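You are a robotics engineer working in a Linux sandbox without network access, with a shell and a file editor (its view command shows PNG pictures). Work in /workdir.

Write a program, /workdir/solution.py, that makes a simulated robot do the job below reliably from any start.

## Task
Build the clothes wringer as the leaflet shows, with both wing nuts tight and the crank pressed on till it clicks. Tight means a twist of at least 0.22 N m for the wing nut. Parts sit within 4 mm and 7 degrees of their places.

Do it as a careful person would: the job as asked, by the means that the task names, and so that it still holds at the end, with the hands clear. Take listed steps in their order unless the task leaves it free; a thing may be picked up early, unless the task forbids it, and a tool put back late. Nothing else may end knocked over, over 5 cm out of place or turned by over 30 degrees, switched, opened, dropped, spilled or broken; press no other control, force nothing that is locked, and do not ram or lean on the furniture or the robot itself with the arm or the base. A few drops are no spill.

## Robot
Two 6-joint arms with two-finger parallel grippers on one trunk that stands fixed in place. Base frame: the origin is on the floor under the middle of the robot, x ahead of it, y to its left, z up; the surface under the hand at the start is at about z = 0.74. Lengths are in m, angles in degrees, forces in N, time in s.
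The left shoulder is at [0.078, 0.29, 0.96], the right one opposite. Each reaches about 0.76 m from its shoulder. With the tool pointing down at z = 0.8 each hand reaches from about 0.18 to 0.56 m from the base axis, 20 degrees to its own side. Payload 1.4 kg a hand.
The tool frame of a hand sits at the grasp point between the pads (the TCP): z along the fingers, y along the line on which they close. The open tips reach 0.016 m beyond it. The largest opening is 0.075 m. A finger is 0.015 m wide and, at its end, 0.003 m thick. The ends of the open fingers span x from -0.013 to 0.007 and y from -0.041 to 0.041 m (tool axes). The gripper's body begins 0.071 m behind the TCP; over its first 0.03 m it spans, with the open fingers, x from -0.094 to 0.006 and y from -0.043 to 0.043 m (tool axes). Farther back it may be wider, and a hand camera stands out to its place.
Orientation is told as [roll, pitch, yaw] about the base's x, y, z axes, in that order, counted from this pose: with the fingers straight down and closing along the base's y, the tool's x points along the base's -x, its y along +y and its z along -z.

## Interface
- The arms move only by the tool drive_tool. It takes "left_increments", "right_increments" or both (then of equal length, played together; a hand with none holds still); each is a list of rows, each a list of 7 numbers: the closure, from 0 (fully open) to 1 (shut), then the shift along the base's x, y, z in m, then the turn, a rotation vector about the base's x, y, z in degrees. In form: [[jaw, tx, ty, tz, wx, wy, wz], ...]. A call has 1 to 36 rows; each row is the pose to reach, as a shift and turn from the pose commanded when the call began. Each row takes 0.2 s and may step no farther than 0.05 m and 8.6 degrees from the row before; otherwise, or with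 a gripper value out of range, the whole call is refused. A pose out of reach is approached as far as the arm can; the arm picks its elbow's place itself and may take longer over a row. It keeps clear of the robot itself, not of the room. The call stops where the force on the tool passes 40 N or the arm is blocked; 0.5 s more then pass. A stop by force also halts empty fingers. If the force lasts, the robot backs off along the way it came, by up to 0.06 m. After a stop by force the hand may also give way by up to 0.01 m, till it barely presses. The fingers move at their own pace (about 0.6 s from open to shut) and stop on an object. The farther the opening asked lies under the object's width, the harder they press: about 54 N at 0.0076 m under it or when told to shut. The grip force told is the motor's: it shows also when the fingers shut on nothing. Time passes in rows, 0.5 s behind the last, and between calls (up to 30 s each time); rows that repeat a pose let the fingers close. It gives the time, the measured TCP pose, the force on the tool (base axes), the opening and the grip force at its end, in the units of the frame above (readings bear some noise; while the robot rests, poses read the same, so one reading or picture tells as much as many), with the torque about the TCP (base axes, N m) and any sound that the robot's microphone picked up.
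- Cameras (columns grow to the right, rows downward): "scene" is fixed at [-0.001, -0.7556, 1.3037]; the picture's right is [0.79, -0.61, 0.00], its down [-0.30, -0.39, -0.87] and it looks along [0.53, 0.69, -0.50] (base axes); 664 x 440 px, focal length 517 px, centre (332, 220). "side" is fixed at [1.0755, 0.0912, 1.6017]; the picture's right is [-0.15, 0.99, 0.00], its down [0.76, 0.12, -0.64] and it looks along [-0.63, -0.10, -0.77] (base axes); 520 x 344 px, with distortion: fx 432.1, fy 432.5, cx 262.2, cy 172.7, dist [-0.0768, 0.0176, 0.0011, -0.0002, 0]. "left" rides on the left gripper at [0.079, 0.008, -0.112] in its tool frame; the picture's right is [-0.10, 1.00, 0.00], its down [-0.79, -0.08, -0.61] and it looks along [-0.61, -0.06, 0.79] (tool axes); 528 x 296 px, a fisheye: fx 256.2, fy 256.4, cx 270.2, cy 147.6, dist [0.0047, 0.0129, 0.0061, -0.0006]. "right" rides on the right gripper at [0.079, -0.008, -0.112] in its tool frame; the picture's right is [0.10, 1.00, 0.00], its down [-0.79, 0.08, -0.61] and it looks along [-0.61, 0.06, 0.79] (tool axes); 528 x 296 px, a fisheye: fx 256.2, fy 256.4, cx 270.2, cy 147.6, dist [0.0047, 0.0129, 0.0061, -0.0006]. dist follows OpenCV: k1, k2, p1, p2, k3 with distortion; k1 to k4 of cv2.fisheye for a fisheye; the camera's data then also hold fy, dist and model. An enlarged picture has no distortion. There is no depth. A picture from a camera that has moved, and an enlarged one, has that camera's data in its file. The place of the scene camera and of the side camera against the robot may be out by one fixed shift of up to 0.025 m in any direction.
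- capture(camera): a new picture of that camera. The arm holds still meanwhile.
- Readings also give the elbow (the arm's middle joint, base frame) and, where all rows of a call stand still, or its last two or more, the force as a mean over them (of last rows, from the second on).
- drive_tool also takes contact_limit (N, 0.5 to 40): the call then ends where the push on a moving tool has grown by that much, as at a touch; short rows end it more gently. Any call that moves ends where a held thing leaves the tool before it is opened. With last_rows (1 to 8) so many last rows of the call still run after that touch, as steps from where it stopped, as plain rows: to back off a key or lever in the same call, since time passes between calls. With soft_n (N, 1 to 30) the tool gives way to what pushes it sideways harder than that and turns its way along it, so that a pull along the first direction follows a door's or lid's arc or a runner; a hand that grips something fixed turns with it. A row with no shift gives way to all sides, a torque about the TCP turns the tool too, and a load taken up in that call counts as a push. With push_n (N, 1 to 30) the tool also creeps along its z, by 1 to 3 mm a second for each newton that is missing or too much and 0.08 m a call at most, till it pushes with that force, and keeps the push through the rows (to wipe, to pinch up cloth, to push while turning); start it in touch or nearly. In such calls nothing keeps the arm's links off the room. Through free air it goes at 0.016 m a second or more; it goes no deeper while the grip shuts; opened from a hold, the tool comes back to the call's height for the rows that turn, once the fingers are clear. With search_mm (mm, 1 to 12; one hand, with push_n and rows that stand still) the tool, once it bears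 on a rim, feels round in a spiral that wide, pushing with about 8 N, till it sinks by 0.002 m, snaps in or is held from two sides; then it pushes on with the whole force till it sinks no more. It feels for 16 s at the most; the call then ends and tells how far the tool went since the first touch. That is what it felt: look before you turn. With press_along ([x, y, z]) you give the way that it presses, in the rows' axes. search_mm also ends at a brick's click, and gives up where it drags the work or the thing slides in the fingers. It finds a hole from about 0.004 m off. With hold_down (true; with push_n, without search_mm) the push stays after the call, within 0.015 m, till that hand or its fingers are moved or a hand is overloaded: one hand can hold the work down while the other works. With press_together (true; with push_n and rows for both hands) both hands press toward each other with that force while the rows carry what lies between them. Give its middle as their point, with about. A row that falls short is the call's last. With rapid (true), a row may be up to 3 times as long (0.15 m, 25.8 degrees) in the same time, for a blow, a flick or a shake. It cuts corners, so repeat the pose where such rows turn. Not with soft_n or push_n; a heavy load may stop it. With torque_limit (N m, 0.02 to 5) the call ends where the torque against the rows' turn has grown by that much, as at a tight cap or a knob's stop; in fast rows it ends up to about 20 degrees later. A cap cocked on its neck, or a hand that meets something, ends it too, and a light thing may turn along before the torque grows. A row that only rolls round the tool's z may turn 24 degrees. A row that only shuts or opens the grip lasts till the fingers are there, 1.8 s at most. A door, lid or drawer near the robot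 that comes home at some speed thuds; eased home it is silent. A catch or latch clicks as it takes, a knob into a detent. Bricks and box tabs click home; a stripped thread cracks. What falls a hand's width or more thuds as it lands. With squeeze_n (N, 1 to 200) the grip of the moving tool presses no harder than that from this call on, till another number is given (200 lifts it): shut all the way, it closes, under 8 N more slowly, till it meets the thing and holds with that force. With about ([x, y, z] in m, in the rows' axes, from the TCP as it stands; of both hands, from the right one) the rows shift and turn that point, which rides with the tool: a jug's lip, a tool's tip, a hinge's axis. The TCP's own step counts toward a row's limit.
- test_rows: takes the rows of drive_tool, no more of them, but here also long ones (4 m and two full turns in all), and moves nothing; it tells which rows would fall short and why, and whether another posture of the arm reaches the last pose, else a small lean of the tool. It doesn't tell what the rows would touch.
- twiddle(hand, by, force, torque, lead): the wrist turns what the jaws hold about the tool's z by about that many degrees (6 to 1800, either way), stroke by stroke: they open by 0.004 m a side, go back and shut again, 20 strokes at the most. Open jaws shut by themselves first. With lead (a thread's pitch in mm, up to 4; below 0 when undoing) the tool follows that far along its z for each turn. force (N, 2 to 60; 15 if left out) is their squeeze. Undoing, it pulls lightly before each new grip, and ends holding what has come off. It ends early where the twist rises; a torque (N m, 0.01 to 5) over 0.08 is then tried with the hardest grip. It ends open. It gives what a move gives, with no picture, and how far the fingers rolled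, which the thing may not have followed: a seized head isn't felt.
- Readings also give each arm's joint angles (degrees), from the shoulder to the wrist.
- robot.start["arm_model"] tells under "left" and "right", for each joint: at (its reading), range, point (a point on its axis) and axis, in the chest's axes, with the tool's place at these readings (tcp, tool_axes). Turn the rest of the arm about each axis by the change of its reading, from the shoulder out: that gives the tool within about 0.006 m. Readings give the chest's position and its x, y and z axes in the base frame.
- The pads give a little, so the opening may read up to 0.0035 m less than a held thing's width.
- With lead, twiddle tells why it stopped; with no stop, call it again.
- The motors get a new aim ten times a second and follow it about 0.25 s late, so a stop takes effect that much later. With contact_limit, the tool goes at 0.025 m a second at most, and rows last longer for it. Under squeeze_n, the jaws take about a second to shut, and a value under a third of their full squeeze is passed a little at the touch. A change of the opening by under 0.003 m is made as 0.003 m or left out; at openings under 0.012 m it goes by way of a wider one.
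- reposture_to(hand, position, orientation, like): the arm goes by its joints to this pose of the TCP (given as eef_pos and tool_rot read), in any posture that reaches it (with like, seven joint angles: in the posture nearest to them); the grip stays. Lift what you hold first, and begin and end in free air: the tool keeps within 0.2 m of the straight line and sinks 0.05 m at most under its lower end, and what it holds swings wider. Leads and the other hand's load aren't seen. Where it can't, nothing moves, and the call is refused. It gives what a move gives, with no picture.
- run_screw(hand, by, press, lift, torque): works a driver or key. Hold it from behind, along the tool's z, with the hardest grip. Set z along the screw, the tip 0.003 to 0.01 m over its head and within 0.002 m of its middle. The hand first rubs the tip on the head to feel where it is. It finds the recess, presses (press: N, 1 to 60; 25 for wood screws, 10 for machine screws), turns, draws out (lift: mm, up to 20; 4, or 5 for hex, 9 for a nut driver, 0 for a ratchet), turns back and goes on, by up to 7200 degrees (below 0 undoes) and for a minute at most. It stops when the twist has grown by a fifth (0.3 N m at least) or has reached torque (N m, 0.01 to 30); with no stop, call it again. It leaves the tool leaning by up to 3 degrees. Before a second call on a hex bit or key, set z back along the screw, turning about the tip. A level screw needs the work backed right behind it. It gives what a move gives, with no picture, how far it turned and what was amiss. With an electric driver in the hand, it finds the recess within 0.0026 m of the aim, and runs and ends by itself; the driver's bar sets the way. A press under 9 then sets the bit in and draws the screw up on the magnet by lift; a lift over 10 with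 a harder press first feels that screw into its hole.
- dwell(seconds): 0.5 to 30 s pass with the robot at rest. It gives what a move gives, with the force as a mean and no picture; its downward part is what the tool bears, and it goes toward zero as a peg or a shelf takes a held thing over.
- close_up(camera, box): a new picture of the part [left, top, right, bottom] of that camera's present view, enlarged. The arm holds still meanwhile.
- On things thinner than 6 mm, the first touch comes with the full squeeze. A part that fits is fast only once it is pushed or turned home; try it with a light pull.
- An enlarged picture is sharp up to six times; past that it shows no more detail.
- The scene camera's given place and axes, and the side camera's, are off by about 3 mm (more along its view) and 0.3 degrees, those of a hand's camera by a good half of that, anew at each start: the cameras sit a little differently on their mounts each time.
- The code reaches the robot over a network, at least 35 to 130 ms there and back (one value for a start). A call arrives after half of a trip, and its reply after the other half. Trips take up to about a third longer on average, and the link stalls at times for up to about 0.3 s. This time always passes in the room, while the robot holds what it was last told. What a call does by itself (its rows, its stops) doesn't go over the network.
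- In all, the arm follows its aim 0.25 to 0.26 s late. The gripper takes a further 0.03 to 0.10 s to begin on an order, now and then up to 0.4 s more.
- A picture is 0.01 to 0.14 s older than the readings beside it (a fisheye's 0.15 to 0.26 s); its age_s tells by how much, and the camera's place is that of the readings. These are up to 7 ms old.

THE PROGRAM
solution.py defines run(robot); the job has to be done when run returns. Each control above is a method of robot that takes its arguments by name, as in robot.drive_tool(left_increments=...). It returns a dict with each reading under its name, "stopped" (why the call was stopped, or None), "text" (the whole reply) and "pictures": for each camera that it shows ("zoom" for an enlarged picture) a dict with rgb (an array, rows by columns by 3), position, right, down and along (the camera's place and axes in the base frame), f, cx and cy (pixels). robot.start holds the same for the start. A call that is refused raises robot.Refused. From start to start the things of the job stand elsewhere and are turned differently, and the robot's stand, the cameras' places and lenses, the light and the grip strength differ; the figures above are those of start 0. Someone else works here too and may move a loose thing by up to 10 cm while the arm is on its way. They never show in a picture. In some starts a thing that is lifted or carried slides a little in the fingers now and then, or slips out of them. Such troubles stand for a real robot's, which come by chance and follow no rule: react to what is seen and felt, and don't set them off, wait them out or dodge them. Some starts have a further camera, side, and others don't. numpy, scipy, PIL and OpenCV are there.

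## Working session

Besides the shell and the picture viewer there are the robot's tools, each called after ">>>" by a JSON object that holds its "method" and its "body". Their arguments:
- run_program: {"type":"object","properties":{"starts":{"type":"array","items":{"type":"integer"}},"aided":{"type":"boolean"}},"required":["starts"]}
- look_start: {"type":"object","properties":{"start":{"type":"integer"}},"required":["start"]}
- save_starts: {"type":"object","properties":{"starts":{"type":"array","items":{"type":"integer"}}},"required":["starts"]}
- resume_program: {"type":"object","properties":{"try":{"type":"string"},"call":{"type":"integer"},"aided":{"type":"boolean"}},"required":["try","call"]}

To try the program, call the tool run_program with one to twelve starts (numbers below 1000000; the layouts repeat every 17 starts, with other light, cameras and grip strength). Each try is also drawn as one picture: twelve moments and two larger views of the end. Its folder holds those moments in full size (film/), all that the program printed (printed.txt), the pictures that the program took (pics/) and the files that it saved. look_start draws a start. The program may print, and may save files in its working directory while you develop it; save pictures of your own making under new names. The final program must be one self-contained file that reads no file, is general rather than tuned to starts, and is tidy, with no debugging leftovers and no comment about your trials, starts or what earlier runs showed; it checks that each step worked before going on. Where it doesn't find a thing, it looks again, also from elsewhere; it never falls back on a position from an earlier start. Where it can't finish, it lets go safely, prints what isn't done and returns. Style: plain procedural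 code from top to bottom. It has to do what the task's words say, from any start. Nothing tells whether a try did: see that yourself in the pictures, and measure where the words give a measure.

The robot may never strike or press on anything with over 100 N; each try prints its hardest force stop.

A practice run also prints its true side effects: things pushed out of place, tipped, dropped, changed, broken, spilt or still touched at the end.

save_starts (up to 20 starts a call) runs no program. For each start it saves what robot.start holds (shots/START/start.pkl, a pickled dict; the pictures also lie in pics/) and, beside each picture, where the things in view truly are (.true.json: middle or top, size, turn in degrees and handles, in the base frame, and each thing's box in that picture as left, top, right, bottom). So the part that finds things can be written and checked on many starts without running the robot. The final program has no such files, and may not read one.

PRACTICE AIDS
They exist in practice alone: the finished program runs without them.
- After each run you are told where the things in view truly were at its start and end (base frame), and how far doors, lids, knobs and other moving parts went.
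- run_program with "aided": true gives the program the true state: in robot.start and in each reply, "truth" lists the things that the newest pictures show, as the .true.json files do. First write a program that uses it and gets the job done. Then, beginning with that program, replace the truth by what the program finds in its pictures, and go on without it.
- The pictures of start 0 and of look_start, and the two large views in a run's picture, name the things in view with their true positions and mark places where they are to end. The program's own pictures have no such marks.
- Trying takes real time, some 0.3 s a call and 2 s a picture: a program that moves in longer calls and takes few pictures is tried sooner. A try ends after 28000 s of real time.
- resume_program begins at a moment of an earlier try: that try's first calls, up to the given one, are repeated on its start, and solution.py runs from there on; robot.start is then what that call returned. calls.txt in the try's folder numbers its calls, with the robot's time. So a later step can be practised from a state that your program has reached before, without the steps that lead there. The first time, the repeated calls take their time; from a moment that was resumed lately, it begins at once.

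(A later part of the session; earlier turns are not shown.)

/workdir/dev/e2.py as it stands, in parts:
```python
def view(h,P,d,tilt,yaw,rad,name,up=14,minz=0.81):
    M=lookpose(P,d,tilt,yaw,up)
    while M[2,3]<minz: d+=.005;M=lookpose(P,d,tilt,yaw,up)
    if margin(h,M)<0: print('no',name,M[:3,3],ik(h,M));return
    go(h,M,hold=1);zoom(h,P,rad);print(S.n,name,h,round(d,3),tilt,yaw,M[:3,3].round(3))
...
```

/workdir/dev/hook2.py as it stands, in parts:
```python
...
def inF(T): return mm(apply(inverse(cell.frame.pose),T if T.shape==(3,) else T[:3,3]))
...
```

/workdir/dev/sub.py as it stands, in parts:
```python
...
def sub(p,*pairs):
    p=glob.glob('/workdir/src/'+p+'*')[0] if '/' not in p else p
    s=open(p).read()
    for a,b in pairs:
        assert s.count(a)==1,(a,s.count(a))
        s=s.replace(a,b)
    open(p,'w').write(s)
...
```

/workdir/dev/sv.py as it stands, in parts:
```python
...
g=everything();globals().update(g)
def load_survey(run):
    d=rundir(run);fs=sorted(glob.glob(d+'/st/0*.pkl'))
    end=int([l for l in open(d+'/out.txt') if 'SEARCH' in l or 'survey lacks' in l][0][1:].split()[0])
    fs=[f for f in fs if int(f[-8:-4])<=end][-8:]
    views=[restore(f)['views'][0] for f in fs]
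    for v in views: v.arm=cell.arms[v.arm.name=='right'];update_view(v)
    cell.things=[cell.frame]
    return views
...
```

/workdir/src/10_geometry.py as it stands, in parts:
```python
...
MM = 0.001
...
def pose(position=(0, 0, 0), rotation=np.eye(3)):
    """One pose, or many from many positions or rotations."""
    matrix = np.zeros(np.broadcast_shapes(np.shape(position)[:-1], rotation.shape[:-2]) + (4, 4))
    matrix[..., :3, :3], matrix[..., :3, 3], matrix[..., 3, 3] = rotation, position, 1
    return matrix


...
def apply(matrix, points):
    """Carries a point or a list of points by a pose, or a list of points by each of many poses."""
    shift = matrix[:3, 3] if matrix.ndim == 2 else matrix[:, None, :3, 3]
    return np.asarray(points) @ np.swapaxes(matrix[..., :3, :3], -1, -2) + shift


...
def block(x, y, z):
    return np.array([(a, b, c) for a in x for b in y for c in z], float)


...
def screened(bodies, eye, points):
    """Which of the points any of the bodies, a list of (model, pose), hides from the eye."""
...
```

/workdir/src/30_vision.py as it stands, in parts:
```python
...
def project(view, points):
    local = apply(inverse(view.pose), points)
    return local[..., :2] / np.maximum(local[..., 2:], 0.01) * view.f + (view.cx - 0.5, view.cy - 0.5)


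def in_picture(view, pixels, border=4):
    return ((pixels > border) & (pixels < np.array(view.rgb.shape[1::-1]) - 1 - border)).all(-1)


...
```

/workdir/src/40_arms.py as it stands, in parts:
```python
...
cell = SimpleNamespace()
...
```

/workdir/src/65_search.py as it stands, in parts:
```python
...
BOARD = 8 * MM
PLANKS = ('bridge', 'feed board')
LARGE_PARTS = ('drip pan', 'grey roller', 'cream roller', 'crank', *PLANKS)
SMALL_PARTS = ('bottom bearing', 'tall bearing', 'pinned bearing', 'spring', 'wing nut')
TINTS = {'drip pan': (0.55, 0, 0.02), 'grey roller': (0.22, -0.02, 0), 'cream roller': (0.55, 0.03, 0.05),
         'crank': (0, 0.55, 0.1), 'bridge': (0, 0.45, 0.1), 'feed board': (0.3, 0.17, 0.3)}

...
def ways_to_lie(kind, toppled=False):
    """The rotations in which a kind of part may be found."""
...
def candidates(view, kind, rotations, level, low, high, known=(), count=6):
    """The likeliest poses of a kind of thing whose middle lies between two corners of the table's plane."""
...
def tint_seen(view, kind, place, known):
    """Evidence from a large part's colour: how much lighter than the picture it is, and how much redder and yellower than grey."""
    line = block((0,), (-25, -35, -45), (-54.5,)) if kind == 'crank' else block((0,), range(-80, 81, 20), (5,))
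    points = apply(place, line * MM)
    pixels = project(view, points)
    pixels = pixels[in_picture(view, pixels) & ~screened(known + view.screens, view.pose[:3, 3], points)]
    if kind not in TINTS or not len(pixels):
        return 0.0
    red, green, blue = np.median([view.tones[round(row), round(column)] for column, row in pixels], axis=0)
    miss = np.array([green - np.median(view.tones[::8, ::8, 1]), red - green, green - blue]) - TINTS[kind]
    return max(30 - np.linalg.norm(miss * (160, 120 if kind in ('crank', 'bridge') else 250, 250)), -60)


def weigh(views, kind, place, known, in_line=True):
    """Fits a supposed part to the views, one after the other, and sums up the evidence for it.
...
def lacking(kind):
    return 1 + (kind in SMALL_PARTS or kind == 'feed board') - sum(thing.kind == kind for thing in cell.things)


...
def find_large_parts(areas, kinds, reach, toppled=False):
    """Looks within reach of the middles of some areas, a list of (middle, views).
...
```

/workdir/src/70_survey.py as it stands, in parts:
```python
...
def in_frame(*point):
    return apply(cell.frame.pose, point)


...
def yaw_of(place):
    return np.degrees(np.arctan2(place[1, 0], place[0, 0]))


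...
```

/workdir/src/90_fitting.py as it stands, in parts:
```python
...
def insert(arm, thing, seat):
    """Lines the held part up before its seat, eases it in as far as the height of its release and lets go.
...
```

```bash
cd /workdir; cat src/88_nuts.py src/89_crank.py; cat dev/hook.py; cat dev/build.py
```

```text
# ---------------------------------------------------------------- turning the wing nuts
# The studs are out of reach for an upright hand, so a nearly level hand swings about them in quarter turns.
# It holds the nut by the wings' ends and along the wings by turns.

PITCH = MM
TIGHT = 0.37
SWING_OPENING = 0.052


def swing_pose(nut, heading):
    """The tool's pose for holding a nut on its stud, for one heading of the hand or many."""
    return pose(place_of(nut)[:3, 3], rot(Z, heading)) @ tool_pose((2 * MM, 0, 14.5 * MM), 70)


def heading_of(arm):
    along = true_pose(arm)[:3, 2]
    return np.degrees(np.arctan2(along[1], along[0]))


def swing_end(arm, nut):
    """The heading at which the strokes end, so that they lie in the middle of the hand's room."""
    headings = np.arange(-120, 121, 5)
    tools = swing_pose(nut, headings)
    free = reach_costs(arm, tools, [pose(0.03 * Z)]) < 1.5
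    free &= clearance(gripper(SWING_OPENING)[2:], tools, surroundings(arm), 0.02) > 0.012
    if free.sum() < 20:
        raise RuntimeError('there is no room to turn the wing nut')
    return max(headings[free].min(), headings[free].mean() - 50)


def swing(arm, nut, heading, **options):
    start = heading_of(arm)
    return work(arm, swing_pose(nut, np.linspace(start, heading, int(abs(heading - start) / 7.2) + 2))[1:], **options)


def look_at_nut(arm, nut):
    """Measures a nut on its stud, however its wings stand. Tells whether it is there."""
    def evidence(yaw):
        nut.pose = expected @ turn(Z, yaw)
        take_up(nut, 0.4 * MM, (0.5, 0.5, 10))
        return fit_in(view, nut, cell.doubt).evidence

    view, expected = snap(arm, middle_of(nut), 0.045), nut.pose
    observe(view, cell.frame, 6)
    evidence(max(range(-90, 90, 30), key=evidence))
    return observe(view, nut, 0)


def stroke(arm, nut, end):
    """Grips the nut and turns it toward a heading, in small steps once it bears. Tells whether it got tight."""
    set_jaws(arm, 0)
    start, width, bearing = heading_of(arm), arm.width, False
    for _ in range(25):
        if bearing:
            stopped = swing(arm, nut, heading_of(arm) - 7)
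        else:
            stopped = swing(arm, nut, end, torque_limit=0.25)
        twist = arm.torque[2] * (not stopped)
        bearing = stopped or twist > 0.15
        if twist > TIGHT or heading_of(arm) < end + 4 or arm.width < width - 1.2 * MM:
            break
    turned_by = heading_of(arm) - start
    nut.pose = shifted(nut.pose @ turn(Z, turned_by), turned_by / 360 * PITCH * Z)
    set_jaws(arm, SWING_OPENING)
    return twist > TIGHT


def tighten(seat):
    def next_heading():
        return end + 15 + (yaw_of(place_of(nut)) + 3 - end - 15) % 90

    nut, arm = seat.part, cell.arms[int(seat.place[1, 3] < 0)]
    park(other_arm(arm))
    set_jaws(arm, SWING_OPENING)
    end = swing_end(arm, nut)
    travel(arm, shifted(swing_pose(nut, next_heading()), 0.02 * Z))
    look_at_nut(arm, nut)
    glide(arm, swing_pose(nut, next_heading()), pace=0.007)
    for _ in range(45):
        seen = look_at_nut(arm, nut)
        if abs(next_heading() - heading_of(arm)) > 3:
            swing(arm, nut, next_heading())
        if not seen or stroke(arm, nut, end):
            break
        swing(arm, nut, next_heading())
    else:
        seen = False
    tight = seen and look_at_nut(arm, nut) and nut.pose[2, 3] < seat.place[2, 3] + 2 * MM
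    let_go(arm, SWING_OPENING)
    if not tight:
        raise RuntimeError('the wing nut is not tight')


def start_thread(arm, seat, tool):
    """Gives the held nut its first quarter turn. Tells whether it then withstands a light pull."""
    work(arm, [about(cell.frame.pose @ seat.place, turn(Z, -angle)) @ tool for angle in np.linspace(0, STROKE, 13)[1:]])
    height = arm.reading[2, 3]
    drive(arm, [shifted(arm.command, 0.01 * Z)] * 2, 0.004)
    caught = arm.reading[2, 3] < height + 3 * MM
    if caught:
        drive(arm, [shifted(arm.command, -0.008 * Z)], 0.004)
    return caught


# ---------------------------------------------------------------- pressing the crank on
# The right hand's shut fingertips push on the crank's hub while the left hand's hold the frame against them.

FINGERTIPS = np.array([3, 0, 16]) * MM
HUB_BACK = -5.7 * MM * Y
CHEEK = np.array([0, 134.7, 50]) * MM


def find_shaft(seat):
    """Moves the crank's seat onto the grey roller's axis, which has some play in the frame."""
    arm, roller = cell.arms[1], next(thing for thing in cell.things if thing.kind == 'grey roller')
    park(other_arm(arm))
    roller.pose = pose(89.2 * MM * Z)
    take_up(roller, np.array([1.5, 2.5, 0.7]) * MM, (0.2, 0.01, 0.5))
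    tip = in_frame(0, -0.155, 0.09)
    for leans, bearings in (((30, 40, 20), (260, 240, 220)), ((70, 60, 50), (220, 200, 240))):
        if look_from(arm, tip, 0.2, directions(leans, bearings)):
            view = snap(arm, tip, 0.06)
            observe(view, cell.frame, 6)
            observe(view, roller)
    seat.place[[0, 2], 3] = apply(roller.pose, -0.168 * Y)[[0, 2]]
    cell.sounds = ''


def push_pose(arm, point, force):
    """The tool pose, as nearly in line with the force as reach and room allow, with which to push on a point."""
    tools = np.array([tool_pose(point, tilt, yaw_of(cell.frame.pose) - arm.side * yaw, roll) @ pose(-FINGERTIPS)
                      for tilt in range(40, 91, 5) for yaw in range(30, 101, 5) for roll in range(-180, 180, 15)])
    joints = postures_for(arm, tools)
    room = np.minimum.reduce([leeway(joints), leeway(joints + yielding(arm, joints, point, force)),
                              leeway(postures_for(arm, shifted(tools, -0.03 * unit(force))))])
    merits = 40 * tools[:, :3, 2] @ unit(force) - 30 / room.clip(0.1)
    for index in np.argsort(-merits)[:(room > 3).sum()]:
        if room_along(arm, postures_for(arm, shifted(tools[[index]], -0.015 * unit(force))), 0)[0] > 0.009:
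            return tools[index]
    raise RuntimeError(f'the {arm.name} hand has no room to push')


def touch(arm, thing, spot, force):
    """Sets the shut fingertips on a spot of the frame or the subject, ready to push with up to that force."""
    def tool(away):
        return pose(apply(place_of(thing), spot) - away * unit(force), rotation) @ pose(-FINGERTIPS)

    set_jaws(arm, 0)
    rotation = push_pose(arm, apply(place_of(thing), spot), force)[:3, :3]
    travel(arm, tool(0.025))
    for away in (0.012, 0.007, 0.007, 0.007):
        view = snap(arm, apply(place_of(thing), spot), 0.07)
        seen = observe(view, cell.frame, 6)
        if not (seen if thing is cell.frame else observe(view, thing)):
            raise RuntimeError(f'the {thing.kind} is not seen before the fingertips')
        if gap(true_pose(arm), tool(0.007))[0] < 2 * MM:
            break
        settle(arm, tool(away), unit(force), 0.006)
    work(arm, [tool(0)], 0.004)


def push(arm, force):
    arm.thrusts = [(FINGERTIPS, force)]
    return drive(arm, [arm.command] * 3, 0.008)


def clicked():
    return 'snap' in cell.sounds or 'click' in cell.sounds


def press_crank(seat):
    left, right = cell.arms
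    way = cell.frame.pose[:3, 1]
    if not clicked():
        touch(left, cell.frame, CHEEK, -16 * way)
        take_up(seat.part, 1.5 * MM, 3)
        touch(right, seat.part, HUB_BACK, 30 * way)
        for arm, force in [(left, -6), (left, -12)] + [(right, force) for force in range(3, 34, 3)]:
            if push(arm, force * way) or clicked() or np.linalg.norm(arm.force) > 33:
                break
        for arm in (right, left):
            relax(arm)
            glide(arm, shifted(true_pose(arm), 0.03 * arm.side * way), pace=0.008)
    if not clicked():
        raise RuntimeError('the crank did not click')


# ================= DEV HOOK (not part of the final program)
import sys, os, pickle, time, io, json, traceback
np.set_printoptions(suppress=True, precision=2, linewidth=200)
DEV = SimpleNamespace(calls=0, t=0.0, n=0, pending=None, truth={}, t0=time.time(), quiet=False)
_NAMED = {id(m): k for k, m in {**MODELS, 'FRAME': FRAME, 'HAND': HAND, 'CAMERA': CAMERA, 'STAND': STAND, 'WRIST': WRIST, 'FOREARM': FOREARM, 'LEAFLET': LEAFLET, 'F1': FINGERS[1], 'F-1': FINGERS[-1]}.items()}
_BYNAME = {**MODELS, 'FRAME': FRAME, 'HAND': HAND, 'CAMERA': CAMERA, 'STAND': STAND, 'WRIST': WRIST, 'FOREARM': FOREARM, 'LEAFLET': LEAFLET, 'F1': FINGERS[1], 'F-1': FINGERS[-1]}
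class _P(pickle.Pickler):
    def persistent_id(self, o):
        if isinstance(o, Proxy): return 'robot'
        if isinstance(o, np.ndarray) and o.ndim == 3 and o.dtype == np.float32: return 'none'
        if isinstance(o, np.ndarray) and o.shape == (296, 528, 3): return 'lens'
        return _NAMED.get(id(o))
class _U(pickle.Unpickler):
    def persistent_load(self, k): return np.zeros((296, 528, 3), np.uint8) if k == 'lens' else _BYNAME.get(k)
def dump(o, f):
    with open(f, 'wb') as h: _P(h).dump(o)
def undump(f): return _U(open(f, 'rb')).load()
def restore(f):
    d = undump(f); vars(cell).clear(); vars(cell).update(d['cell'])
    for a in cell.arms: vars(a).setdefault('tried', []); vars(a).setdefault('thrusts', []); vars(a).setdefault('sent', a.command)
    for t in cell.things: vars(t).setdefault('borne', 0.0); vars(t).setdefault('home', t.pose); vars(t).setdefault('spins', np.zeros(12))
    vars(cell).setdefault('sounds', '')
    vars(cell).setdefault('last_seen', np.array([.35, 0, .76]))
    for v in d.get('views', []):
        v.tones = cv2.GaussianBlur(np.log(v.rgb.astype(np.float32) + 25), (0, 0), 0.7); v.responses = {}
    return d
def fresh_seats():
    old = cell.seats; cell.seats = leaflet_seats()
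    for a, b in zip(old, cell.seats): vars(b).update({k: v for k, v in vars(a).items() if k in ('part', 'done', 'goal', 'height', 'aside')})
def log(*a): print(f'[{DEV.calls} {DEV.t:.0f}s]', *a)
def mm(v): return np.round(np.asarray(v) * 1e3, 1)
def rel(a, b):
    s, w = difference(a, b); return f'{mm(s)} {np.round(w, 1)}'
class Proxy:
    def __init__(s, r): s.r = r; s.start = r.start; s.Refused = r.Refused
    def __getattr__(s, name):
        def f(**k):
            r = getattr(s.r, name)(**k); DEV.calls += 1; DEV.t = r.get('time_s', DEV.t); DEV.reply = r
            if r.get('truth'): DEV.truth = r['truth']
            if r.get('stopped'): log('STOPPED', r['stopped'])
            for line in r.get('text', '').split('\n'):
                if any(w in line.lower() for w in ('sound', 'heard', 'click', 'thud', 'crack', 'out of reach')): log('SOUND', line[:200])
            return r
        return f
def draw(view, bodies, text=''):
    im = view.rgb[:, :, ::-1].copy()
    for k, (m, p) in enumerate(bodies):
        i = visible_edges(view, m, p, [b for j, b in enumerate(bodies) if j != k], most=700)
        for u, v in project(view, apply(p, m.points[i])): cv2.circle(im, (int(u * 16), int(v * 16)), 10, ((0, 255, 255), (255, 0, 255), (255, 255, 0), (0, 255, 0))[k % 4], -1, cv2.LINE_AA, 4)
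    cv2.putText(im, text, (3, im.shape[0] - 6), 0, .5, (0, 0, 255), 1)
    return im
def flush_view():
    if DEV.pending is not None:
        n, view = DEV.pending; DEV.pending = None
        cv2.imwrite(f'ov/{n:04d}.jpg', draw(view, bodies_of(cell.things), f'{n} {view.arm.name}'), [1, 88])
def _wrap(name, before=None, after=None):
    if name not in globals(): return
    f = globals()[name]
    def g(*a, **k):
        if before: before(*a, **k)
        r = f(*a, **k)
        if after: after(r, *a, **k)
        return r
    globals()[name] = g
def _snapped(view, *a, **k):
    DEV.pending = (DEV.calls, view); dump(dict(cell=vars(cell), views=[view]), f'st/{DEV.calls:04d}.pkl')
def _fitted(fit, view, thing, *a, **k):
    if not DEV.quiet: log(' fit', view.arm.name[0], thing.kind, f'{fit.score:.2f} n{fit.count:.0f} x{fit.twist @ fit.weight @ fit.twist:.0f} e{fit.evidence:.0f}' + ('' if fit.doubt is cell.doubt else ' BOLD'), mm(fit.twist[:3]), np.round(np.degrees(fit.twist[3:]), 1))
def checkpoint(tag):
    flush_view(); dump(dict(cell=vars(cell), calls=DEV.calls), f'st/ck{DEV.calls:04d}.pkl'); log('== CK', tag, f'wall {time.time() - DEV.t0:.0f} cpu {time.process_time():.0f}')
def hooks():
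    _wrap('snap', lambda *a, **k: flush_view(), _snapped)
    _wrap('drive', lambda *a, **k: flush_view())
    _wrap('fit_in', None, _fitted)
    _wrap('settle', None, lambda r, arm, target, *a, **k: log(' settle', arm.name[0], rel(true_pose(arm), target)))
    if 'more_hooks' in globals(): more_hooks()
_run = globals().get('run')
def run(robot):
    sys.stdout = open('out.txt', 'w', buffering=1); os.makedirs('ov', exist_ok=True); os.makedirs('st', exist_ok=True)
    hooks(); robot = Proxy(robot)
    try:
        if RESUME:
            d = restore(RESUME); cell.robot = robot; fresh_seats(); DEV.calls = d.get('calls') or int(RESUME[-8:-4])
        globals().get('experiment', _run)(robot)
    except Exception:
        traceback.print_exc(file=sys.stdout)
    flush_view(); log('END', f'wall {time.time() - DEV.t0:.0f} cpu {time.process_time():.0f}')
import sys,glob
# usage: build.py final | [experiment.py] [resume-checkpoint]
src=''.join(open(f).read() for f in sorted(glob.glob('/workdir/src/*.py')))
args=sys.argv[1:]
if args!=['final']:
    src+=open('/workdir/dev/hook.py').read()+open('/workdir/dev/hook2.py').read()
    ck=[a for a in args if ':' in a];R=None
    if ck:
        run,n=ck[0].split(':');R=glob.glob('/workdir/runs/%s*/st/*%04d.pkl'%(run,int(n)));R=sorted(R)[-1];print(R)
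    src+=f'RESUME={R!r}\n'
    for a in args:
        if a.endswith('.py'): src+=open('/workdir/dev/'+a).read()
compile(src,'solution.py','exec');open('/workdir/solution.py','w').write(src)
```

```bash
cd /workdir; cat dev/sv.py; cat dev/hook2.py; cat dev/lg.sh; cat dev/dry.sh; cat dev/sub.py
```

```text
# sv.py RUN : replay the survey's finding offline
import sys;sys.path.insert(0,'/workdir/dev')
from tools import *
g=everything();globals().update(g)
def load_survey(run):
    d=rundir(run);fs=sorted(glob.glob(d+'/st/0*.pkl'))
    end=int([l for l in open(d+'/out.txt') if 'SEARCH' in l or 'survey lacks' in l][0][1:].split()[0])
    fs=[f for f in fs if int(f[-8:-4])<=end][-8:]
    views=[restore(f)['views'][0] for f in fs]
    for v in views: v.arm=cell.arms[v.arm.name=='right'];update_view(v)
    cell.things=[cell.frame]
    return views
if __name__=='__main__':
    views=load_survey(sys.argv[1])
    acc=g['accept']
    def accept2(finds):
        for f in sorted(finds,key=lambda f:-f.evidence)[:14]: print('  ',f.kind,f'e{f.evidence:.0f} s{f.score:.2f} n{f.sightings}',inF(f.middle),round(yaw_of(f.place)))
        acc(finds);print('->',[t.kind for t in cell.things])
    g['accept']=accept2
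    beside=[views[0:2],views[4:6]];before=views[2:4]+views[6:8]
    t=time.time()
    find_large_parts([(in_frame(-0.165, 0, 0), before)], ['parts board'], 0.06)
    find_large_parts([(in_frame(-0.07, 0.32 * arm.side, 0), v) for arm, v in zip(cell.arms, beside)], LARGE_PARTS, 0.17)
    print(time.time()-t)
    tile([draw(v,bodies_of(cell.things)) for v in beside[0]+beside[1]],2)
def say(T):
    z=T[:3,2];return f'tilt{np.degrees(np.arccos(-z[2])):.0f} yaw{np.degrees(np.arctan2(z[1],z[0])):.0f}'
def inF(T): return mm(apply(inverse(cell.frame.pose),T if T.shape==(3,) else T[:3,3]))
def tilt_of(thing,seat):
    return np.round(min((difference(inverse(cell.frame.pose)@place_of(thing),seat.place@y)[1] for y in symmetries(thing.kind)),key=np.linalg.norm),1)
def vs_truth(thing):
    T=DEV.truth if isinstance(DEV.truth,list) else DEV.truth.get('things',[])
    C=[np.array(t['centre']) for t in T if t['name'].split()[-1]==thing.kind.split()[-1]];F=[np.array(t['centre']) for t in T if 'frame' in t['name']]
    if F: DEV.F=F[0]
    if not C or not hasattr(DEV,'F'): return ''
    m=middle_of(thing)-middle_of(cell.frame)+DEV.F;return 'err'+str(mm(min((m-c for c in C),key=np.linalg.norm)))
def more_hooks():
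    _wrap('take',lambda arm,thing,grip:log('TAKE',arm.name[0],thing.kind,inF(middle_of(thing)),f'w{grip.widths[0]*1e3:.0f}',say(place_of(thing)@grip.poses[0]),mm(apply(grip.poses[0],PAD_SPOT))),
          lambda r,arm,thing,grip:log(' took',f'{arm.width*1e3:.1f}',vs_truth(thing),rel(inverse(thing.pose),grip.poses[0])) if r else log(' REPLAN'))
    _wrap('set_down',lambda arm,thing,place:log('SETDOWN',inF(place),say(place@inverse(thing.pose))))
    _wrap('pass_on',lambda arm,thing,place,grip:log('PASS',mm(place[:3,3]),difference(place,np.eye(4))[1],say(place@inverse(thing.pose))))
    _wrap('insert',lambda arm,thing,seat:log('INSERT',arm.name[0],thing.kind,mm(seat.place[:3,3]),f'h{seat.height*1e3:.0f}',say(cell.frame.pose@seat.goal@inverse(thing.pose))),
          lambda r,arm,thing,seat,*a:log(' ended at',mm(thing.pose[:3,3]),difference(thing.pose,np.eye(4))[1]))
    _wrap('measure',None,lambda r,cams,thing,seat,level,*a:cams and log(' M',''.join(c.name[0] for c in cams),'' if thing.kind in r else 'UNSEEN','' if 'frame' in r else 'NOFRAME',f'L{level*1e3:.0f}',inF(place_of(thing)),tilt_of(thing,seat),'v',np.round([vagueness(seat,doubt_against_frame(thing,p)) for p in site_points(seat,level)],1),vs_truth(thing),'F',np.round(thing.holder.force) if thing.holder in cell.arms else ''))
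    _wrap('survey',None,lambda r:(log('survey lacks',[k for k in SMALL_PARTS+LARGE_PARTS+('parts board',) if lacking(k)]),checkpoint('survey')))
    _wrap('fill',None,lambda r,seat:checkpoint(seat.kind))
    _wrap('swing',None,lambda r,arm,nut,h,**k:arm.opening==0 and log('  swing',round(h),round(heading_of(arm),1),mm(arm.width),arm.force,arm.torque))
    _wrap('stroke',lambda arm,nut,end:log(' STROKE',mm(nut.pose[:3,3]),round(yaw_of(place_of(nut))),rel(true_pose(arm),swing_pose(nut,heading_of(arm))),round(heading_of(arm))))
    _wrap('sits',None,lambda r,seat,cams:log(' sits',r,mm(offsets(seat.part,seat,0)).tolist()))
    _wrap('push',None,lambda r,arm,f:log('  push',arm.name[0],np.round(np.linalg.norm(f)),inF(apply(true_pose(arm),FINGERTIPS)),arm.force))
    _wrap('touch',None,lambda r,arm,*a:log('TOUCH',arm.name[0],say(true_pose(arm)),inF(apply(true_pose(arm),FINGERTIPS))))
    for name in ('search','recover','put_away','find_shaft'): _wrap(name,lambda *a,name=name:log(name.upper()))
    _wrap('drive',None,_driven)
    _wrap('route',None,lambda r,arm,goal,worst=0:r is None and worst>1000 and dump(dict(cell=vars(cell),goal=goal,arm=arm),('st' if os.path.isdir('st') else '/tmp')+f'/noway{DEV.calls:04d}.pkl'))
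    _wrap('start_thread',None,lambda r,arm,*a:log(' caught',r,arm.force,arm.torque))
def _driven(r,arm,commands,*a,**k):
    if os.path.isdir('st') and not r:
        caller=[f.name for f in traceback.extract_stack(limit=7) if f.name in('settle','follow')]
        if caller and len(commands)>2:
            with open('sag.txt','a') as h: print(caller[-1],arm.side,sum(t.borne for t in held_by(arm)),*np.round(np.r_[arm.joints,joints_for(arm,arm.command),arm.play,arm.sag],3),file=h)
#!/bin/bash
# lg.sh [run] [pattern to drop]
d=$(ls -d /workdir/runs/${1}* | tail -1); echo $d; grep -v -E '^\s+(~|\^|r = f|File "solution.py", line [0-9]+, in (g|run|experiment)$|globals)' $d/out.txt | grep -v -E "${2:-XXXX}" | sed -E 's/ +/ /g; s/\[ /[/g; s/ \]/]/g; s/File "solution.py", //'
#!/bin/bash
# dry.sh a b S1 S2 : dry runs of two layouts
export OMP_NUM_THREADS=1 OPENBLAS_NUM_THREADS=1; a=$1; b=$2; shift; shift
for s in "$@"; do python3 -u /workdir/dev/fake.py $s $a $b > /tmp/f$s.txt 2>&1 & done; wait
for s in "$@"; do echo "--- $s"; grep -v -E " M | settle|took|ended|sits|push|==" /tmp/f$s.txt | cut -c1-120 | sed -E 's/ +/ /g; s/\[ /[/g'; tail -1 /tmp/f$s.txt; done
import glob
def sub(p,*pairs):
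    p=glob.glob('/workdir/src/'+p+'*')[0] if '/' not in p else p
    s=open(p).read()
    for a,b in pairs:
        assert s.count(a)==1,(a,s.count(a))
        s=s.replace(a,b)
    open(p,'w').write(s)
def redef(p,name,new):
    """replace top-level def name by new text"""
    import re
    p=glob.glob('/workdir/src/'+p+'*')[0];s=open(p).read()
    m=re.search(r'^(@cache\n)?def '+name+r'\(.*?(?=^\n\n\S|\Z)',s,re.S|re.M);assert m,name
    open(p,'w').write(s[:m.start()]+new.strip('\n')+'\n'+s[m.end():])
```

```bash
cd /workdir; time python3 dev/sv.py 041_start19 2>&1 | tail -40
```

```text
   parts board e139 s0.70 n4 [-165.9   16.8    0. ] -1
   parts board e139 s0.70 n4 [-165.7   17.    -0.3] -1
   parts board e134 s0.69 n4 [-166.2   25.1    0.3] -1
   parts board e131 s0.69 n4 [-166.3   18.3    0.5] -1
   parts board e111 s0.66 n3 [-166.3   24.7    0.8] -1
   parts board e-17 s0.00 n0 [-160.8  -20.     2.7] 3
   parts board e-29 s0.00 n0 [-144.8  -19.8    2.7] -3
-> ['frame', 'parts board']
-> ['frame', 'parts board']
   drip pan e159 s0.90 n2 [  -0.5 -240.2   15.3] 89
   drip pan e157 s0.89 n2 [  -0.9 -240.4   16. ] 89
   drip pan e156 s0.89 n2 [  -0.7 -240.1   17.4] 89
   drip pan e155 s0.89 n2 [  -0.9 -240.2   17.6] 89
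   drip pan e135 s0.82 n2 [ -12.7 -241.9   23.6] 88
   drip pan e132 s0.79 n2 [ -13.9 -239.5   14.9] 89
   drip pan e117 s0.80 n2 [  -0.9 -240.1   15.7] 90
   grey roller e116 s0.69 n2 [-61.  215.8  26.3] -91
   cream roller e70 s0.68 n2 [-63.2 297.6  27.8] 90
   crank e20 s0.59 n1 [-163.  -359.8   17.6] 89
   crank e16 s0.56 n1 [ -44.  -360.2   17.8] 69
   crank e16 s0.73 n2 [-178.9 -238.4   19.4] -43
   crank e13 s0.54 n1 [-139.7 -359.9   17.1] 106
   crank e5 s0.73 n2 [-178.7 -238.2   21.3] -88
-> ['frame', 'parts board', 'drip pan', 'grey roller', 'cream roller']
   bridge e303 s0.85 n2 [ -61.7 -348.1   23.3] 89
   bridge e303 s0.85 n2 [ -61.7 -348.1   23.3] 89
   bridge e303 s0.85 n2 [ -62.5 -348.4   22.9] 89
   bridge e303 s0.85 n2 [ -62.4 -348.5   22.9] 89
   feed board e199 s0.78 n2 [-61.5 373.9  24. ] 89
   feed board e197 s0.78 n2 [-61.4 374.5  23.3] 89
   feed board e166 s0.82 n2 [ -61.7 -431.2   23.3] 89
   feed board e165 s0.82 n2 [ -62.3 -431.7   22.2] 90
   feed board e164 s0.82 n2 [ -61.8 -431.2   23.3] 89
   feed board e163 s0.82 n2 [ -62.2 -431.7   22.3] 90
   feed board e62 s0.73 n2 [-60.6 374.2  22.6] 89
   feed board e59 s0.76 n2 [-109.  -429.9   25.9] 90
   feed board e59 s0.76 n2 [-114.4 -430.3   25.2] 89
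   feed board e57 s0.76 n2 [-117.8 -431.    24.7] 89
-> ['frame', 'parts board', 'drip pan', 'grey roller', 'cream roller', 'bridge', 'feed board', 'feed board']
23.110699892044067
real	0m24.438s
user	0m24.657s
sys	0m0.136s
```

View /workdir/v/s.png

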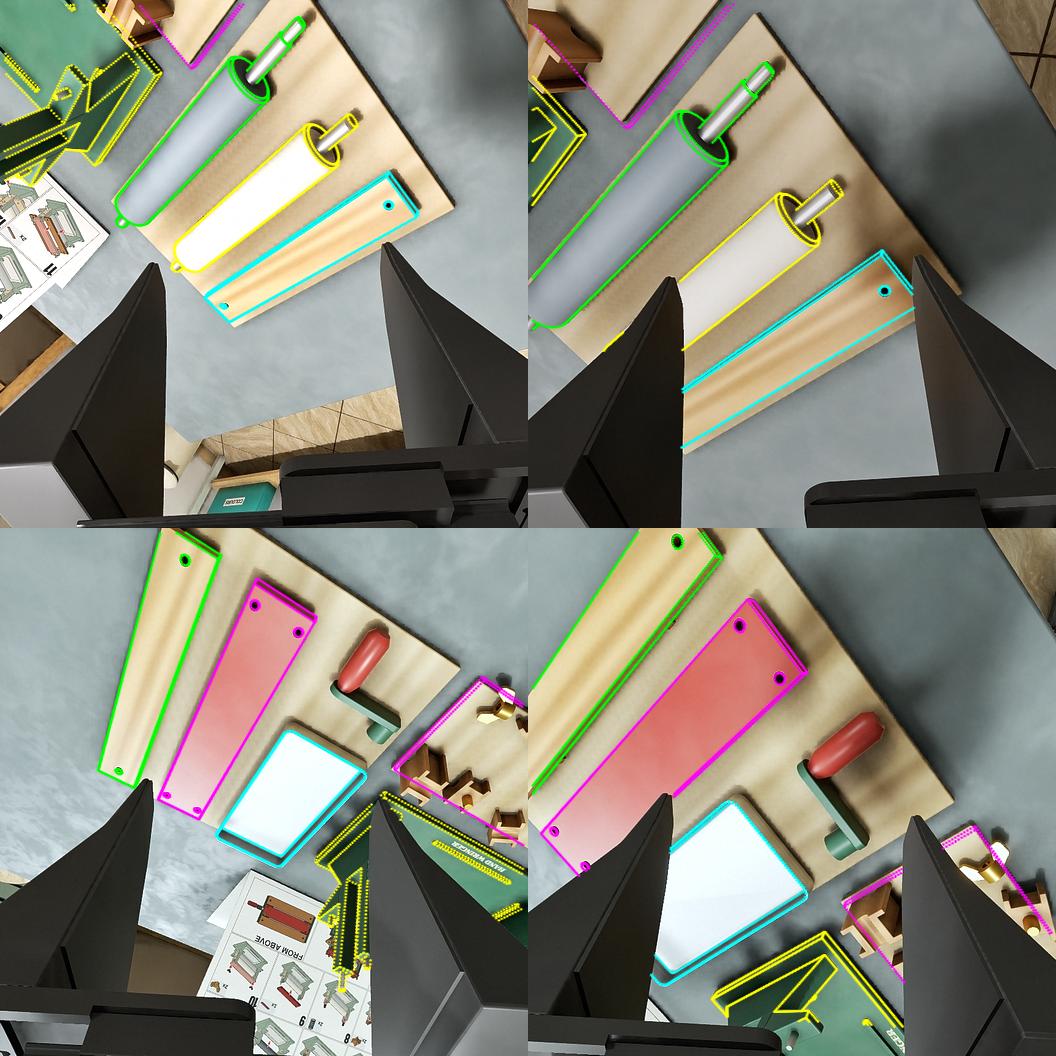

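```bash
cd /workdir; cat > /tmp/tint.py <<'EOF'
import sys;sys.path.insert(0,'/workdir/dev')
from sv import *
nom={'drip pan':(0,-240),'grey roller':(-60,217),'cream roller':(-60,297),'crank':(-177,-238),'bridge':(-60,-348),'feed board':(-61,376)}
def raw(view,kind,place,known=[]):
    line = block((0,), (-25, -35, -45), (-54.5,)) if kind == 'crank' else block((0,), range(-80, 81, 20), (5,))
    points = apply(place, line * MM)
    pixels = project(view, points)
    pixels = pixels[in_picture(view, pixels) & ~screened(known + view.screens, view.pose[:3, 3], points)]
    if not len(pixels): return None
    red, green, blue = np.median([view.tones[round(row), round(column)] for column, row in pixels], axis=0)
    return np.array([green - np.median(view.tones[::8, ::8, 1]), red - green, green - blue])
for run in sys.argv[1:]:
    views=load_survey(run)
    print(run)
    for kind,p in nom.items():
        vs=views[0:2] if p[1]>0 else views[4:6]
        mid=in_frame(p[0]/1e3,p[1]/1e3,0)
        level = cell.table + BOARD * (1 + (kind in PLANKS))
        ts=g['tint_seen'];g['tint_seen']=lambda *a:0
        finds=[weigh([view]+[o for o in vs if o is not view],kind,pl,[]) for view in vs for pl in candidates(view,kind,ways_to_lie(kind),level,mid[:2]-.025,mid[:2]+.025,[],3)]
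        g['tint_seen']=ts
        f=max(finds,key=lambda f:f.evidence)
        print('  ',kind.ljust(13),f'e{f.evidence:.0f} s{f.score:.2f}',inF(f.middle),round(yaw_of(f.place)),[raw(v,kind,f.place) for v in vs],[round(ts(v,kind,f.place,[])) for v in vs])
EOF
(python3 /tmp/tint.py 038_start2 038_start4 038_start9 041_start17 > /tmp/a.txt 2>&1 &  python3 /tmp/tint.py 041_start18 041_start19 041_start23 041_start25 041_start26 > /tmp/b.txt 2>&1; wait); cat /tmp/a.txt /tmp/b.txt | sed 's/array//g; s/, dtype=float32//g'
```

```text
038_start2
   drip pan      e149 s0.87 [   0.7 -237.3   18.8] 90 [([ 0.43, -0.02,  0.02]), ([ 0.63, -0.01,  0.  ])] [11, 16]
   grey roller   e84 s0.75 [-60.4 217.   26.6] -91 [([ 0.21, -0.03, -0.01]), ([ 0.31, -0.03, -0.02])] [25, 15]
   cream roller  e66 s0.69 [-63.4 297.6  29.2] 89 [([0.5 , 0.01, 0.03]), ([0.59, 0.01, 0.03])] [18, 20]
   crank         e46 s0.72 [-177.3 -238.    22.6] -121 [([-0.16,  0.49,  0.11]), ([-0.14,  0.58,  0.1 ])] [3, 8]
   bridge        e293 s0.85 [ -58.5 -346.8   23.3] 89 [([0.07, 0.29, 0.09]), ([0.13, 0.39, 0.11])] [8, 7]
   feed board    e123 s0.78 [-61.2 375.1  22.2] 89 [([0.3 , 0.13, 0.25]), ([0.36, 0.15, 0.32])] [13, 19]
038_start4
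   drip pan      e195 s0.90 [   1.4 -240.5   14.1] 90 [([ 0.47, -0.01, -0.  ]), ([ 0.58, -0.01, -0.01])] [16, 21]
   grey roller   e74 s0.70 [-62.9 218.3  30.1] -89 [([ 0.2 ,  0.  , -0.02]), ([ 0.26, -0.  , -0.01])] [22, 22]
   cream roller  e59 s0.68 [-63.7 298.2  29.5] 91 [([0.43, 0.04, 0.03]), ([0.45, 0.04, 0.04])] [10, 13]
   crank         e53 s0.74 [-179.8 -238.6   22.8] 178 [([-0.04,  0.39,  0.05]), ([-0.07,  0.5 ,  0.05])] [6, 11]
   bridge        e341 s0.84 [ -62.2 -348.1   24.5] 91 [([ 0.01,  0.37, -0.01]), ([0.04, 0.43, 0.  ])] [1, 4]
   feed board    e196 s0.79 [-60.6 376.9  21.7] 91 [([0.21, 0.16, 0.23]), ([0.2 , 0.19, 0.33])] [8, 11]
038_start9
   drip pan      e170 s0.86 [  -1.5 -239.4   21.5] 89 [([ 0.46, -0.  ,  0.  ]), ([ 0.61, -0.  ,  0.01])] [15, 21]
   grey roller   e70 s0.67 [-76.4 296.2  28.4] -90 [([0.49, 0.06, 0.07]), ([0.49, 0.05, 0.06])] [-20, -20]
   cream roller  e69 s0.71 [-61.6 297.2  30.6] 90 [([0.49, 0.06, 0.07]), ([0.49, 0.06, 0.06])] [17, 18]
   crank         e44 s0.73 [-176.4 -238.    21.3] 178 [([-0.4 ,  0.68,  0.14]), ([-0.05,  0.51,  0.12])] [-37, 20]
   bridge        e283 s0.70 [ -90.2 -340.7   17.5] 92 [([0.04, 0.34, 0.1 ]), ([0.05, 0.47, 0.13])] [15, 19]
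   feed board    e179 s0.76 [-64.7 374.3  22.4] 90 [([0.32, 0.16, 0.26]), ([0.22, 0.2 , 0.37])] [18, 6]
041_start17
   drip pan      e121 s0.82 [  -2.6 -238.1   20.6] 90 [([0.56, 0.02, 0.03]), ([0.77, 0.  , 0.02])] [24, -6]
   grey roller   e82 s0.74 [-60.9 219.7  27.7] -90 [([ 0.22, -0.01,  0.03]), ([ 0.33, -0.01,  0.02])] [23, 12]
   cream roller  e71 s0.71 [-58.8 300.3  28.5] 90 [([0.58, 0.03, 0.08]), ([0.69, 0.03, 0.07])] [22, 7]
   crank         e48 s0.72 [-178.1 -236.9   21.5] -69 [([-0.35,  0.73,  0.14]), ([-0.15,  0.68,  0.12])] [-31, 0]
   bridge        e248 s0.79 [ -18.3 -362.9   22.2] 89 [([0.29, 0.23, 0.09]), ([0.32, 0.37, 0.12])] [-23, -23]
   feed board    e171 s0.81 [-60.5 379.6  24.2] 90 [([0.34, 0.18, 0.33]), ([0.34, 0.25, 0.4 ])] [20, -3]
041_start18
   drip pan      e162 s0.87 [   0.8 -240.1   14.4] 91 [([0.42, 0.03, 0.03]), ([0.51, 0.03, 0.04])] [7, 19]
   grey roller   e73 s0.69 [-59.4 215.8  26. ] -90 [([ 0.2 , -0.01, -0.  ]), ([ 0.31, -0.  ,  0.  ])] [25, 15]
   cream roller  e77 s0.72 [-58.4 298.6  27.6] 91 [([0.44, 0.03, 0.05]), ([0.55, 0.03, 0.05])] [13, 29]
   crank         e51 s0.74 [-178.1 -238.7   22.1] -51 [([-0.31,  0.66,  0.12]), ([-0.11,  0.58,  0.1 ])] [-22, 13]
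   bridge        e312 s0.81 [ -61.6 -348.8   22.5] 91 [([-0.19,  0.59,  0.12]), ([-0.16,  0.67,  0.13])] [-6, -8]
   feed board    e153 s0.80 [-60.8 375.4  25. ] 91 [([0.17, 0.19, 0.32]), ([0.3 , 0.18, 0.33])] [8, 23]
041_start19
   drip pan      e147 s0.89 [  -0.7 -240.3   15.6] 89 [([ 0.35, -0.03, -0.  ]), ([ 0.61, -0.04, -0.01])] [-3, 14]
   grey roller   e77 s0.68 [-65.4 217.6  28.7] -91 [([ 0.24, -0.04, -0.03]), ([ 0.28, -0.03, -0.03])] [21, 18]
   cream roller  e57 s0.67 [-63.2 297.6  27.8] 90 [([ 0.38, -0.  ,  0.  ]), ([0.48, 0.01, 0.01])] [-1, 14]
   crank         e48 s0.73 [-178.7 -238.2   21.2] -114 [([-0.37,  0.55,  0.08]), ([-0.18,  0.54,  0.06])] [-29, 0]
   bridge        e284 s0.85 [ -61.7 -348.1   23.3] 89 [([-0.06,  0.32,  0.03]), ([0.06, 0.43, 0.06])] [4, 15]
   feed board    e169 s0.78 [-61.5 373.9  24. ] 89 [([0.2 , 0.16, 0.31]), ([0.23, 0.15, 0.29])] [13, 18]
041_start23
   drip pan      e139 s0.87 [   1.3 -239.5   16.3] 90 [([ 0.47, -0.01,  0.03]), ([ 0.54, -0.01,  0.03])] [17, 26]
   grey roller   e83 s0.77 [-47.9 296.7  27.3] 91 [([0.52, 0.  , 0.04]), ([ 0.49, -0.  ,  0.04])] [-19, -15]
   cream roller  e84 s0.77 [-61.9 296.7  27.3] 91 [([0.52, 0.  , 0.04]), ([ 0.49, -0.  ,  0.04])] [21, 17]
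   crank         e51 s0.74 [-177.5 -237.4   20. ] -172 [([-0.03,  0.48,  0.08]), ([0.09, 0.46, 0.06])] [19, 11]
   bridge        e342 s0.84 [ -60.5 -347.1   23.2] 91 [([-0.07,  0.52,  0.08]), ([-0.04,  0.56,  0.08])] [16, 15]
   feed board    e201 s0.84 [-63.5 375.5  19.7] 91 [([0.31, 0.14, 0.24]), ([0.18, 0.17, 0.34])] [12, 8]
041_start25
   drip pan      e178 s0.87 [  -1.6 -248.1   21.1] 88 [([0.54, 0.01, 0.02]), ([0.58, 0.  , 0.02])] [27, 25]
   grey roller   e74 s0.71 [-49.5 299.1  30.4] 90 [([0.54, 0.04, 0.07]), ([0.63, 0.  , 0.05])] [-26, -37]
   cream roller  e78 s0.74 [-64.  301.4  28.9] 90 [([0.53, 0.04, 0.07]), ([0.63, 0.  , 0.06])] [23, 15]
   crank         e46 s0.70 [-176.3 -241.7   19.1] -38 [([-0.28,  0.68,  0.17]), ([-0.29,  0.7 ,  0.15])] [-21, -21]
   bridge        e231 s0.74 [ -61.  -354.1   22.3] 88 [([0.28, 0.22, 0.08]), ([-0.04,  0.52,  0.15])] [-23, 14]
   feed board    e200 s0.78 [-62.8 376.2  26.8] 90 [([0.29, 0.19, 0.36]), ([0.41, 0.18, 0.35])] [14, 8]
041_start26
   drip pan      e138 s0.89 [  -1.4 -238.8   21. ] 89 [([0.53, 0.02, 0.02]), ([0.68, 0.02, 0.02])] [24, 9]
   grey roller   e74 s0.74 [-44.7 295.4  30.1] 90 [([0.5 , 0.07, 0.1 ]), ([0.53, 0.06, 0.1 ])] [-26, -29]
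   cream roller  e76 s0.73 [-58.8 295.3  30. ] 90 [([0.5 , 0.07, 0.1 ]), ([0.53, 0.06, 0.1 ])] [13, 15]
   crank         e49 s0.74 [-177.4 -237.7   23. ] 175 [([-0.32,  0.69,  0.15]), ([-0.04,  0.6 ,  0.13])] [-26, 18]
   bridge        e319 s0.82 [ -90.8 -339.7   19.7] 92 [([-0.05,  0.49,  0.13]), ([-0.01,  0.59,  0.14])] [19, 10]
   feed board    e178 s0.75 [-61.8 372.   26.9] 90 [([0.31, 0.18, 0.3 ]), ([0.2 , 0.25, 0.42])] [27, -10]
```

```bash
cd /workdir; cat > /tmp/ed.py <<'EOF'
import sys;sys.path.insert(0,'/workdir/dev')
from sub import *
sub('65',("""TINTS = {'drip pan': (0.55, 0, 0.02), 'grey roller': (0.22, -0.02, 0), 'cream roller': (0.55, 0.03, 0.05),
         'crank': (0, 0.55, 0.1), 'bridge': (0, 0.45, 0.1), 'feed board': (0.3, 0.17, 0.3)}""",
"""TINTS = {'drip pan': (0.55, 0, 0.02), 'grey roller': (0.24, -0.02, 0), 'cream roller': (0.52, 0.03, 0.05),
         'crank': (-0.18, 0.58, 0.11), 'bridge': (0.03, 0.45, 0.09), 'feed board': (0.28, 0.18, 0.31)}"""),
("""    return max(30 - np.linalg.norm(miss * (160, 120 if kind in ('crank', 'bridge') else 250, 250)), -60)""",
"""    weights = (50, 90, 150) if kind in ('crank', 'bridge') else (160 if 'roller' in kind else 100, 250, 250)
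    return max(30 - np.linalg.norm(miss * weights), -60)"""))
EOF
python3 /tmp/ed.py; cat > /tmp/sv4.py <<'EOF'
import sys;sys.path.insert(0,'/workdir/dev')
from sv import *
for run in sys.argv[1:]:
    views=load_survey(run)
    acc=g['accept'];got=[]
    def accept2(finds):
        n=len(cell.things);acc(finds)
        for t in cell.things[n:]:
            f=next(f for f in finds if f.place is t.pose);got.append(f'{t.kind} e{f.evidence:.0f} s{f.score:.2f} {inF(f.middle)[:2].round()} {round(yaw_of(f.place))}')
    g['accept']=accept2
    beside=[views[0:2],views[4:6]];before=views[2:4]+views[6:8]
    find_large_parts([(in_frame(-0.165, 0, 0), before)], ['parts board'], 0.06)
    find_large_parts([(in_frame(-0.07, 0.32 * arm.side, 0), v) for arm, v in zip(cell.arms, beside)], LARGE_PARTS, 0.17)
    g['accept']=acc
    print(run,'lacks',[k for k in LARGE_PARTS if lacking(k)]);print('   '+' | '.join(got))
EOF
export OMP_NUM_THREADS=1; (python3 /tmp/sv4.py 038_start2 038_start4 038_start9 041_start17 > /tmp/a.txt 2>&1 &  python3 /tmp/sv4.py 041_start18 041_start19 041_start23 041_start25 041_start26 > /tmp/b.txt 2>&1; wait); cat /tmp/a.txt /tmp/b.txt | sed -E 's/ +/ /g'
```

```text
038_start2 lacks []
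 parts board e221 s0.80 [-165. 2.] -1 | drip pan e187 s0.87 [ 1. -237.] 89 | grey roller e126 s0.76 [-60. 217.] -91 | cream roller e104 s0.69 [-63. 298.] 89 | crank e98 s0.72 [-177. -238.] -118 | bridge e331 s0.85 [ -58. -347.] 89 | feed board e170 s0.85 [ -58. -431.] 89 | feed board e155 s0.78 [-61. 375.] 89
038_start4 lacks []
 parts board e251 s0.79 [-164. 6.] 1 | drip pan e238 s0.90 [ 1. -240.] 90 | grey roller e119 s0.69 [-61. 217.] -89 | cream roller e99 s0.73 [-63. 299.] 91 | crank e79 s0.74 [-180. -239.] 178 | bridge e371 s0.84 [ -62. -348.] 91 | feed board e238 s0.80 [-62. 378.] 91 | feed board e179 s0.85 [ -63. -432.] 91
038_start9 lacks []
 parts board e244 s0.84 [-164. 1.] -1 | drip pan e212 s0.86 [ -2. -239.] 89 | cream roller e110 s0.71 [-66. 296.] 90 | grey roller e102 s0.71 [-64. 216.] -90 | crank e93 s0.71 [-182. -238.] -23 | bridge e324 s0.71 [ -86. -339.] 92 | feed board e206 s0.76 [-65. 374.] 90 | feed board e173 s0.81 [ -64. -432.] 89
041_start17 lacks []
 parts board e256 s0.76 [-166. -2.] 0 | drip pan e151 s0.83 [ -4. -240.] 90 | grey roller e119 s0.74 [-61. 220.] -90 | cream roller e85 s0.68 [-64. 301.] 90 | crank e77 s0.72 [-178. -238.] -89 | bridge e268 s0.79 [ -18. -363.] 89 | feed board e193 s0.81 [-60. 380.] 90 | feed board e171 s0.81 [ -60. -432.] 91
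041_start18 lacks []
 parts board e277 s0.81 [-166. 6.] 1 | drip pan e197 s0.87 [ 1. -240.] 91 | cream roller e120 s0.72 [-58. 299.] 91 | grey roller e109 s0.68 [-59. 217.] -89 | crank e95 s0.73 [-180. -239.] 167 | bridge e333 s0.81 [ -62. -349.] 91 | feed board e198 s0.80 [-61. 375.] 91 | feed board e171 s0.83 [ -61. -433.] 91
041_start19 lacks []
 parts board e212 s0.78 [-166. 4.] -1 | drip pan e172 s0.90 [ -0. -240.] 89 | grey roller e118 s0.69 [-61. 216.] -91 | crank e90 s0.73 [-179. -238.] -88 | cream roller e78 s0.68 [-63. 298.] 90 | bridge e322 s0.85 [ -62. -348.] 89 | feed board e207 s0.78 [-61. 374.] 89 | feed board e168 s0.82 [ -62. -431.] 89
041_start23 lacks []
 parts board e326 s0.85 [-163. 1.] 0 | drip pan e187 s0.88 [ 1. -240.] 90 | cream roller e126 s0.77 [-62. 297.] 91 | grey roller e105 s0.73 [-65. 216.] -89 | crank e86 s0.73 [-177. -238.] -176 | bridge e383 s0.84 [ -60. -347.] 91 | feed board e227 s0.84 [-64. 376.] 91 | feed board e193 s0.79 [ -61. -429.] 91
041_start25 lacks []
 parts board e287 s0.85 [-166. 0.] -1 | drip pan e233 s0.87 [ -2. -248.] 88 | cream roller e112 s0.74 [-64. 301.] 90 | grey roller e102 s0.69 [-61. 219.] -90 | crank e83 s0.70 [-176. -242.] -38 | bridge e256 s0.74 [ -61. -354.] 88 | feed board e229 s0.78 [-63. 376.] 90 | feed board e210 s0.78 [ -64. -437.] 88
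041_start26 lacks []
 parts board e246 s0.84 [-163. 8.] -1 | drip pan e175 s0.88 [ -4. -239.] 89 | cream roller e106 s0.74 [-59. 295.] 90 | crank e93 s0.74 [-180. -237.] -173 | grey roller e85 s0.69 [-62. 215.] -90 | bridge e358 s0.82 [ -91. -340.] 92 | feed board e230 s0.82 [ -60. -429.] 90 | feed board e200 s0.74 [-62. 372.] 90
```

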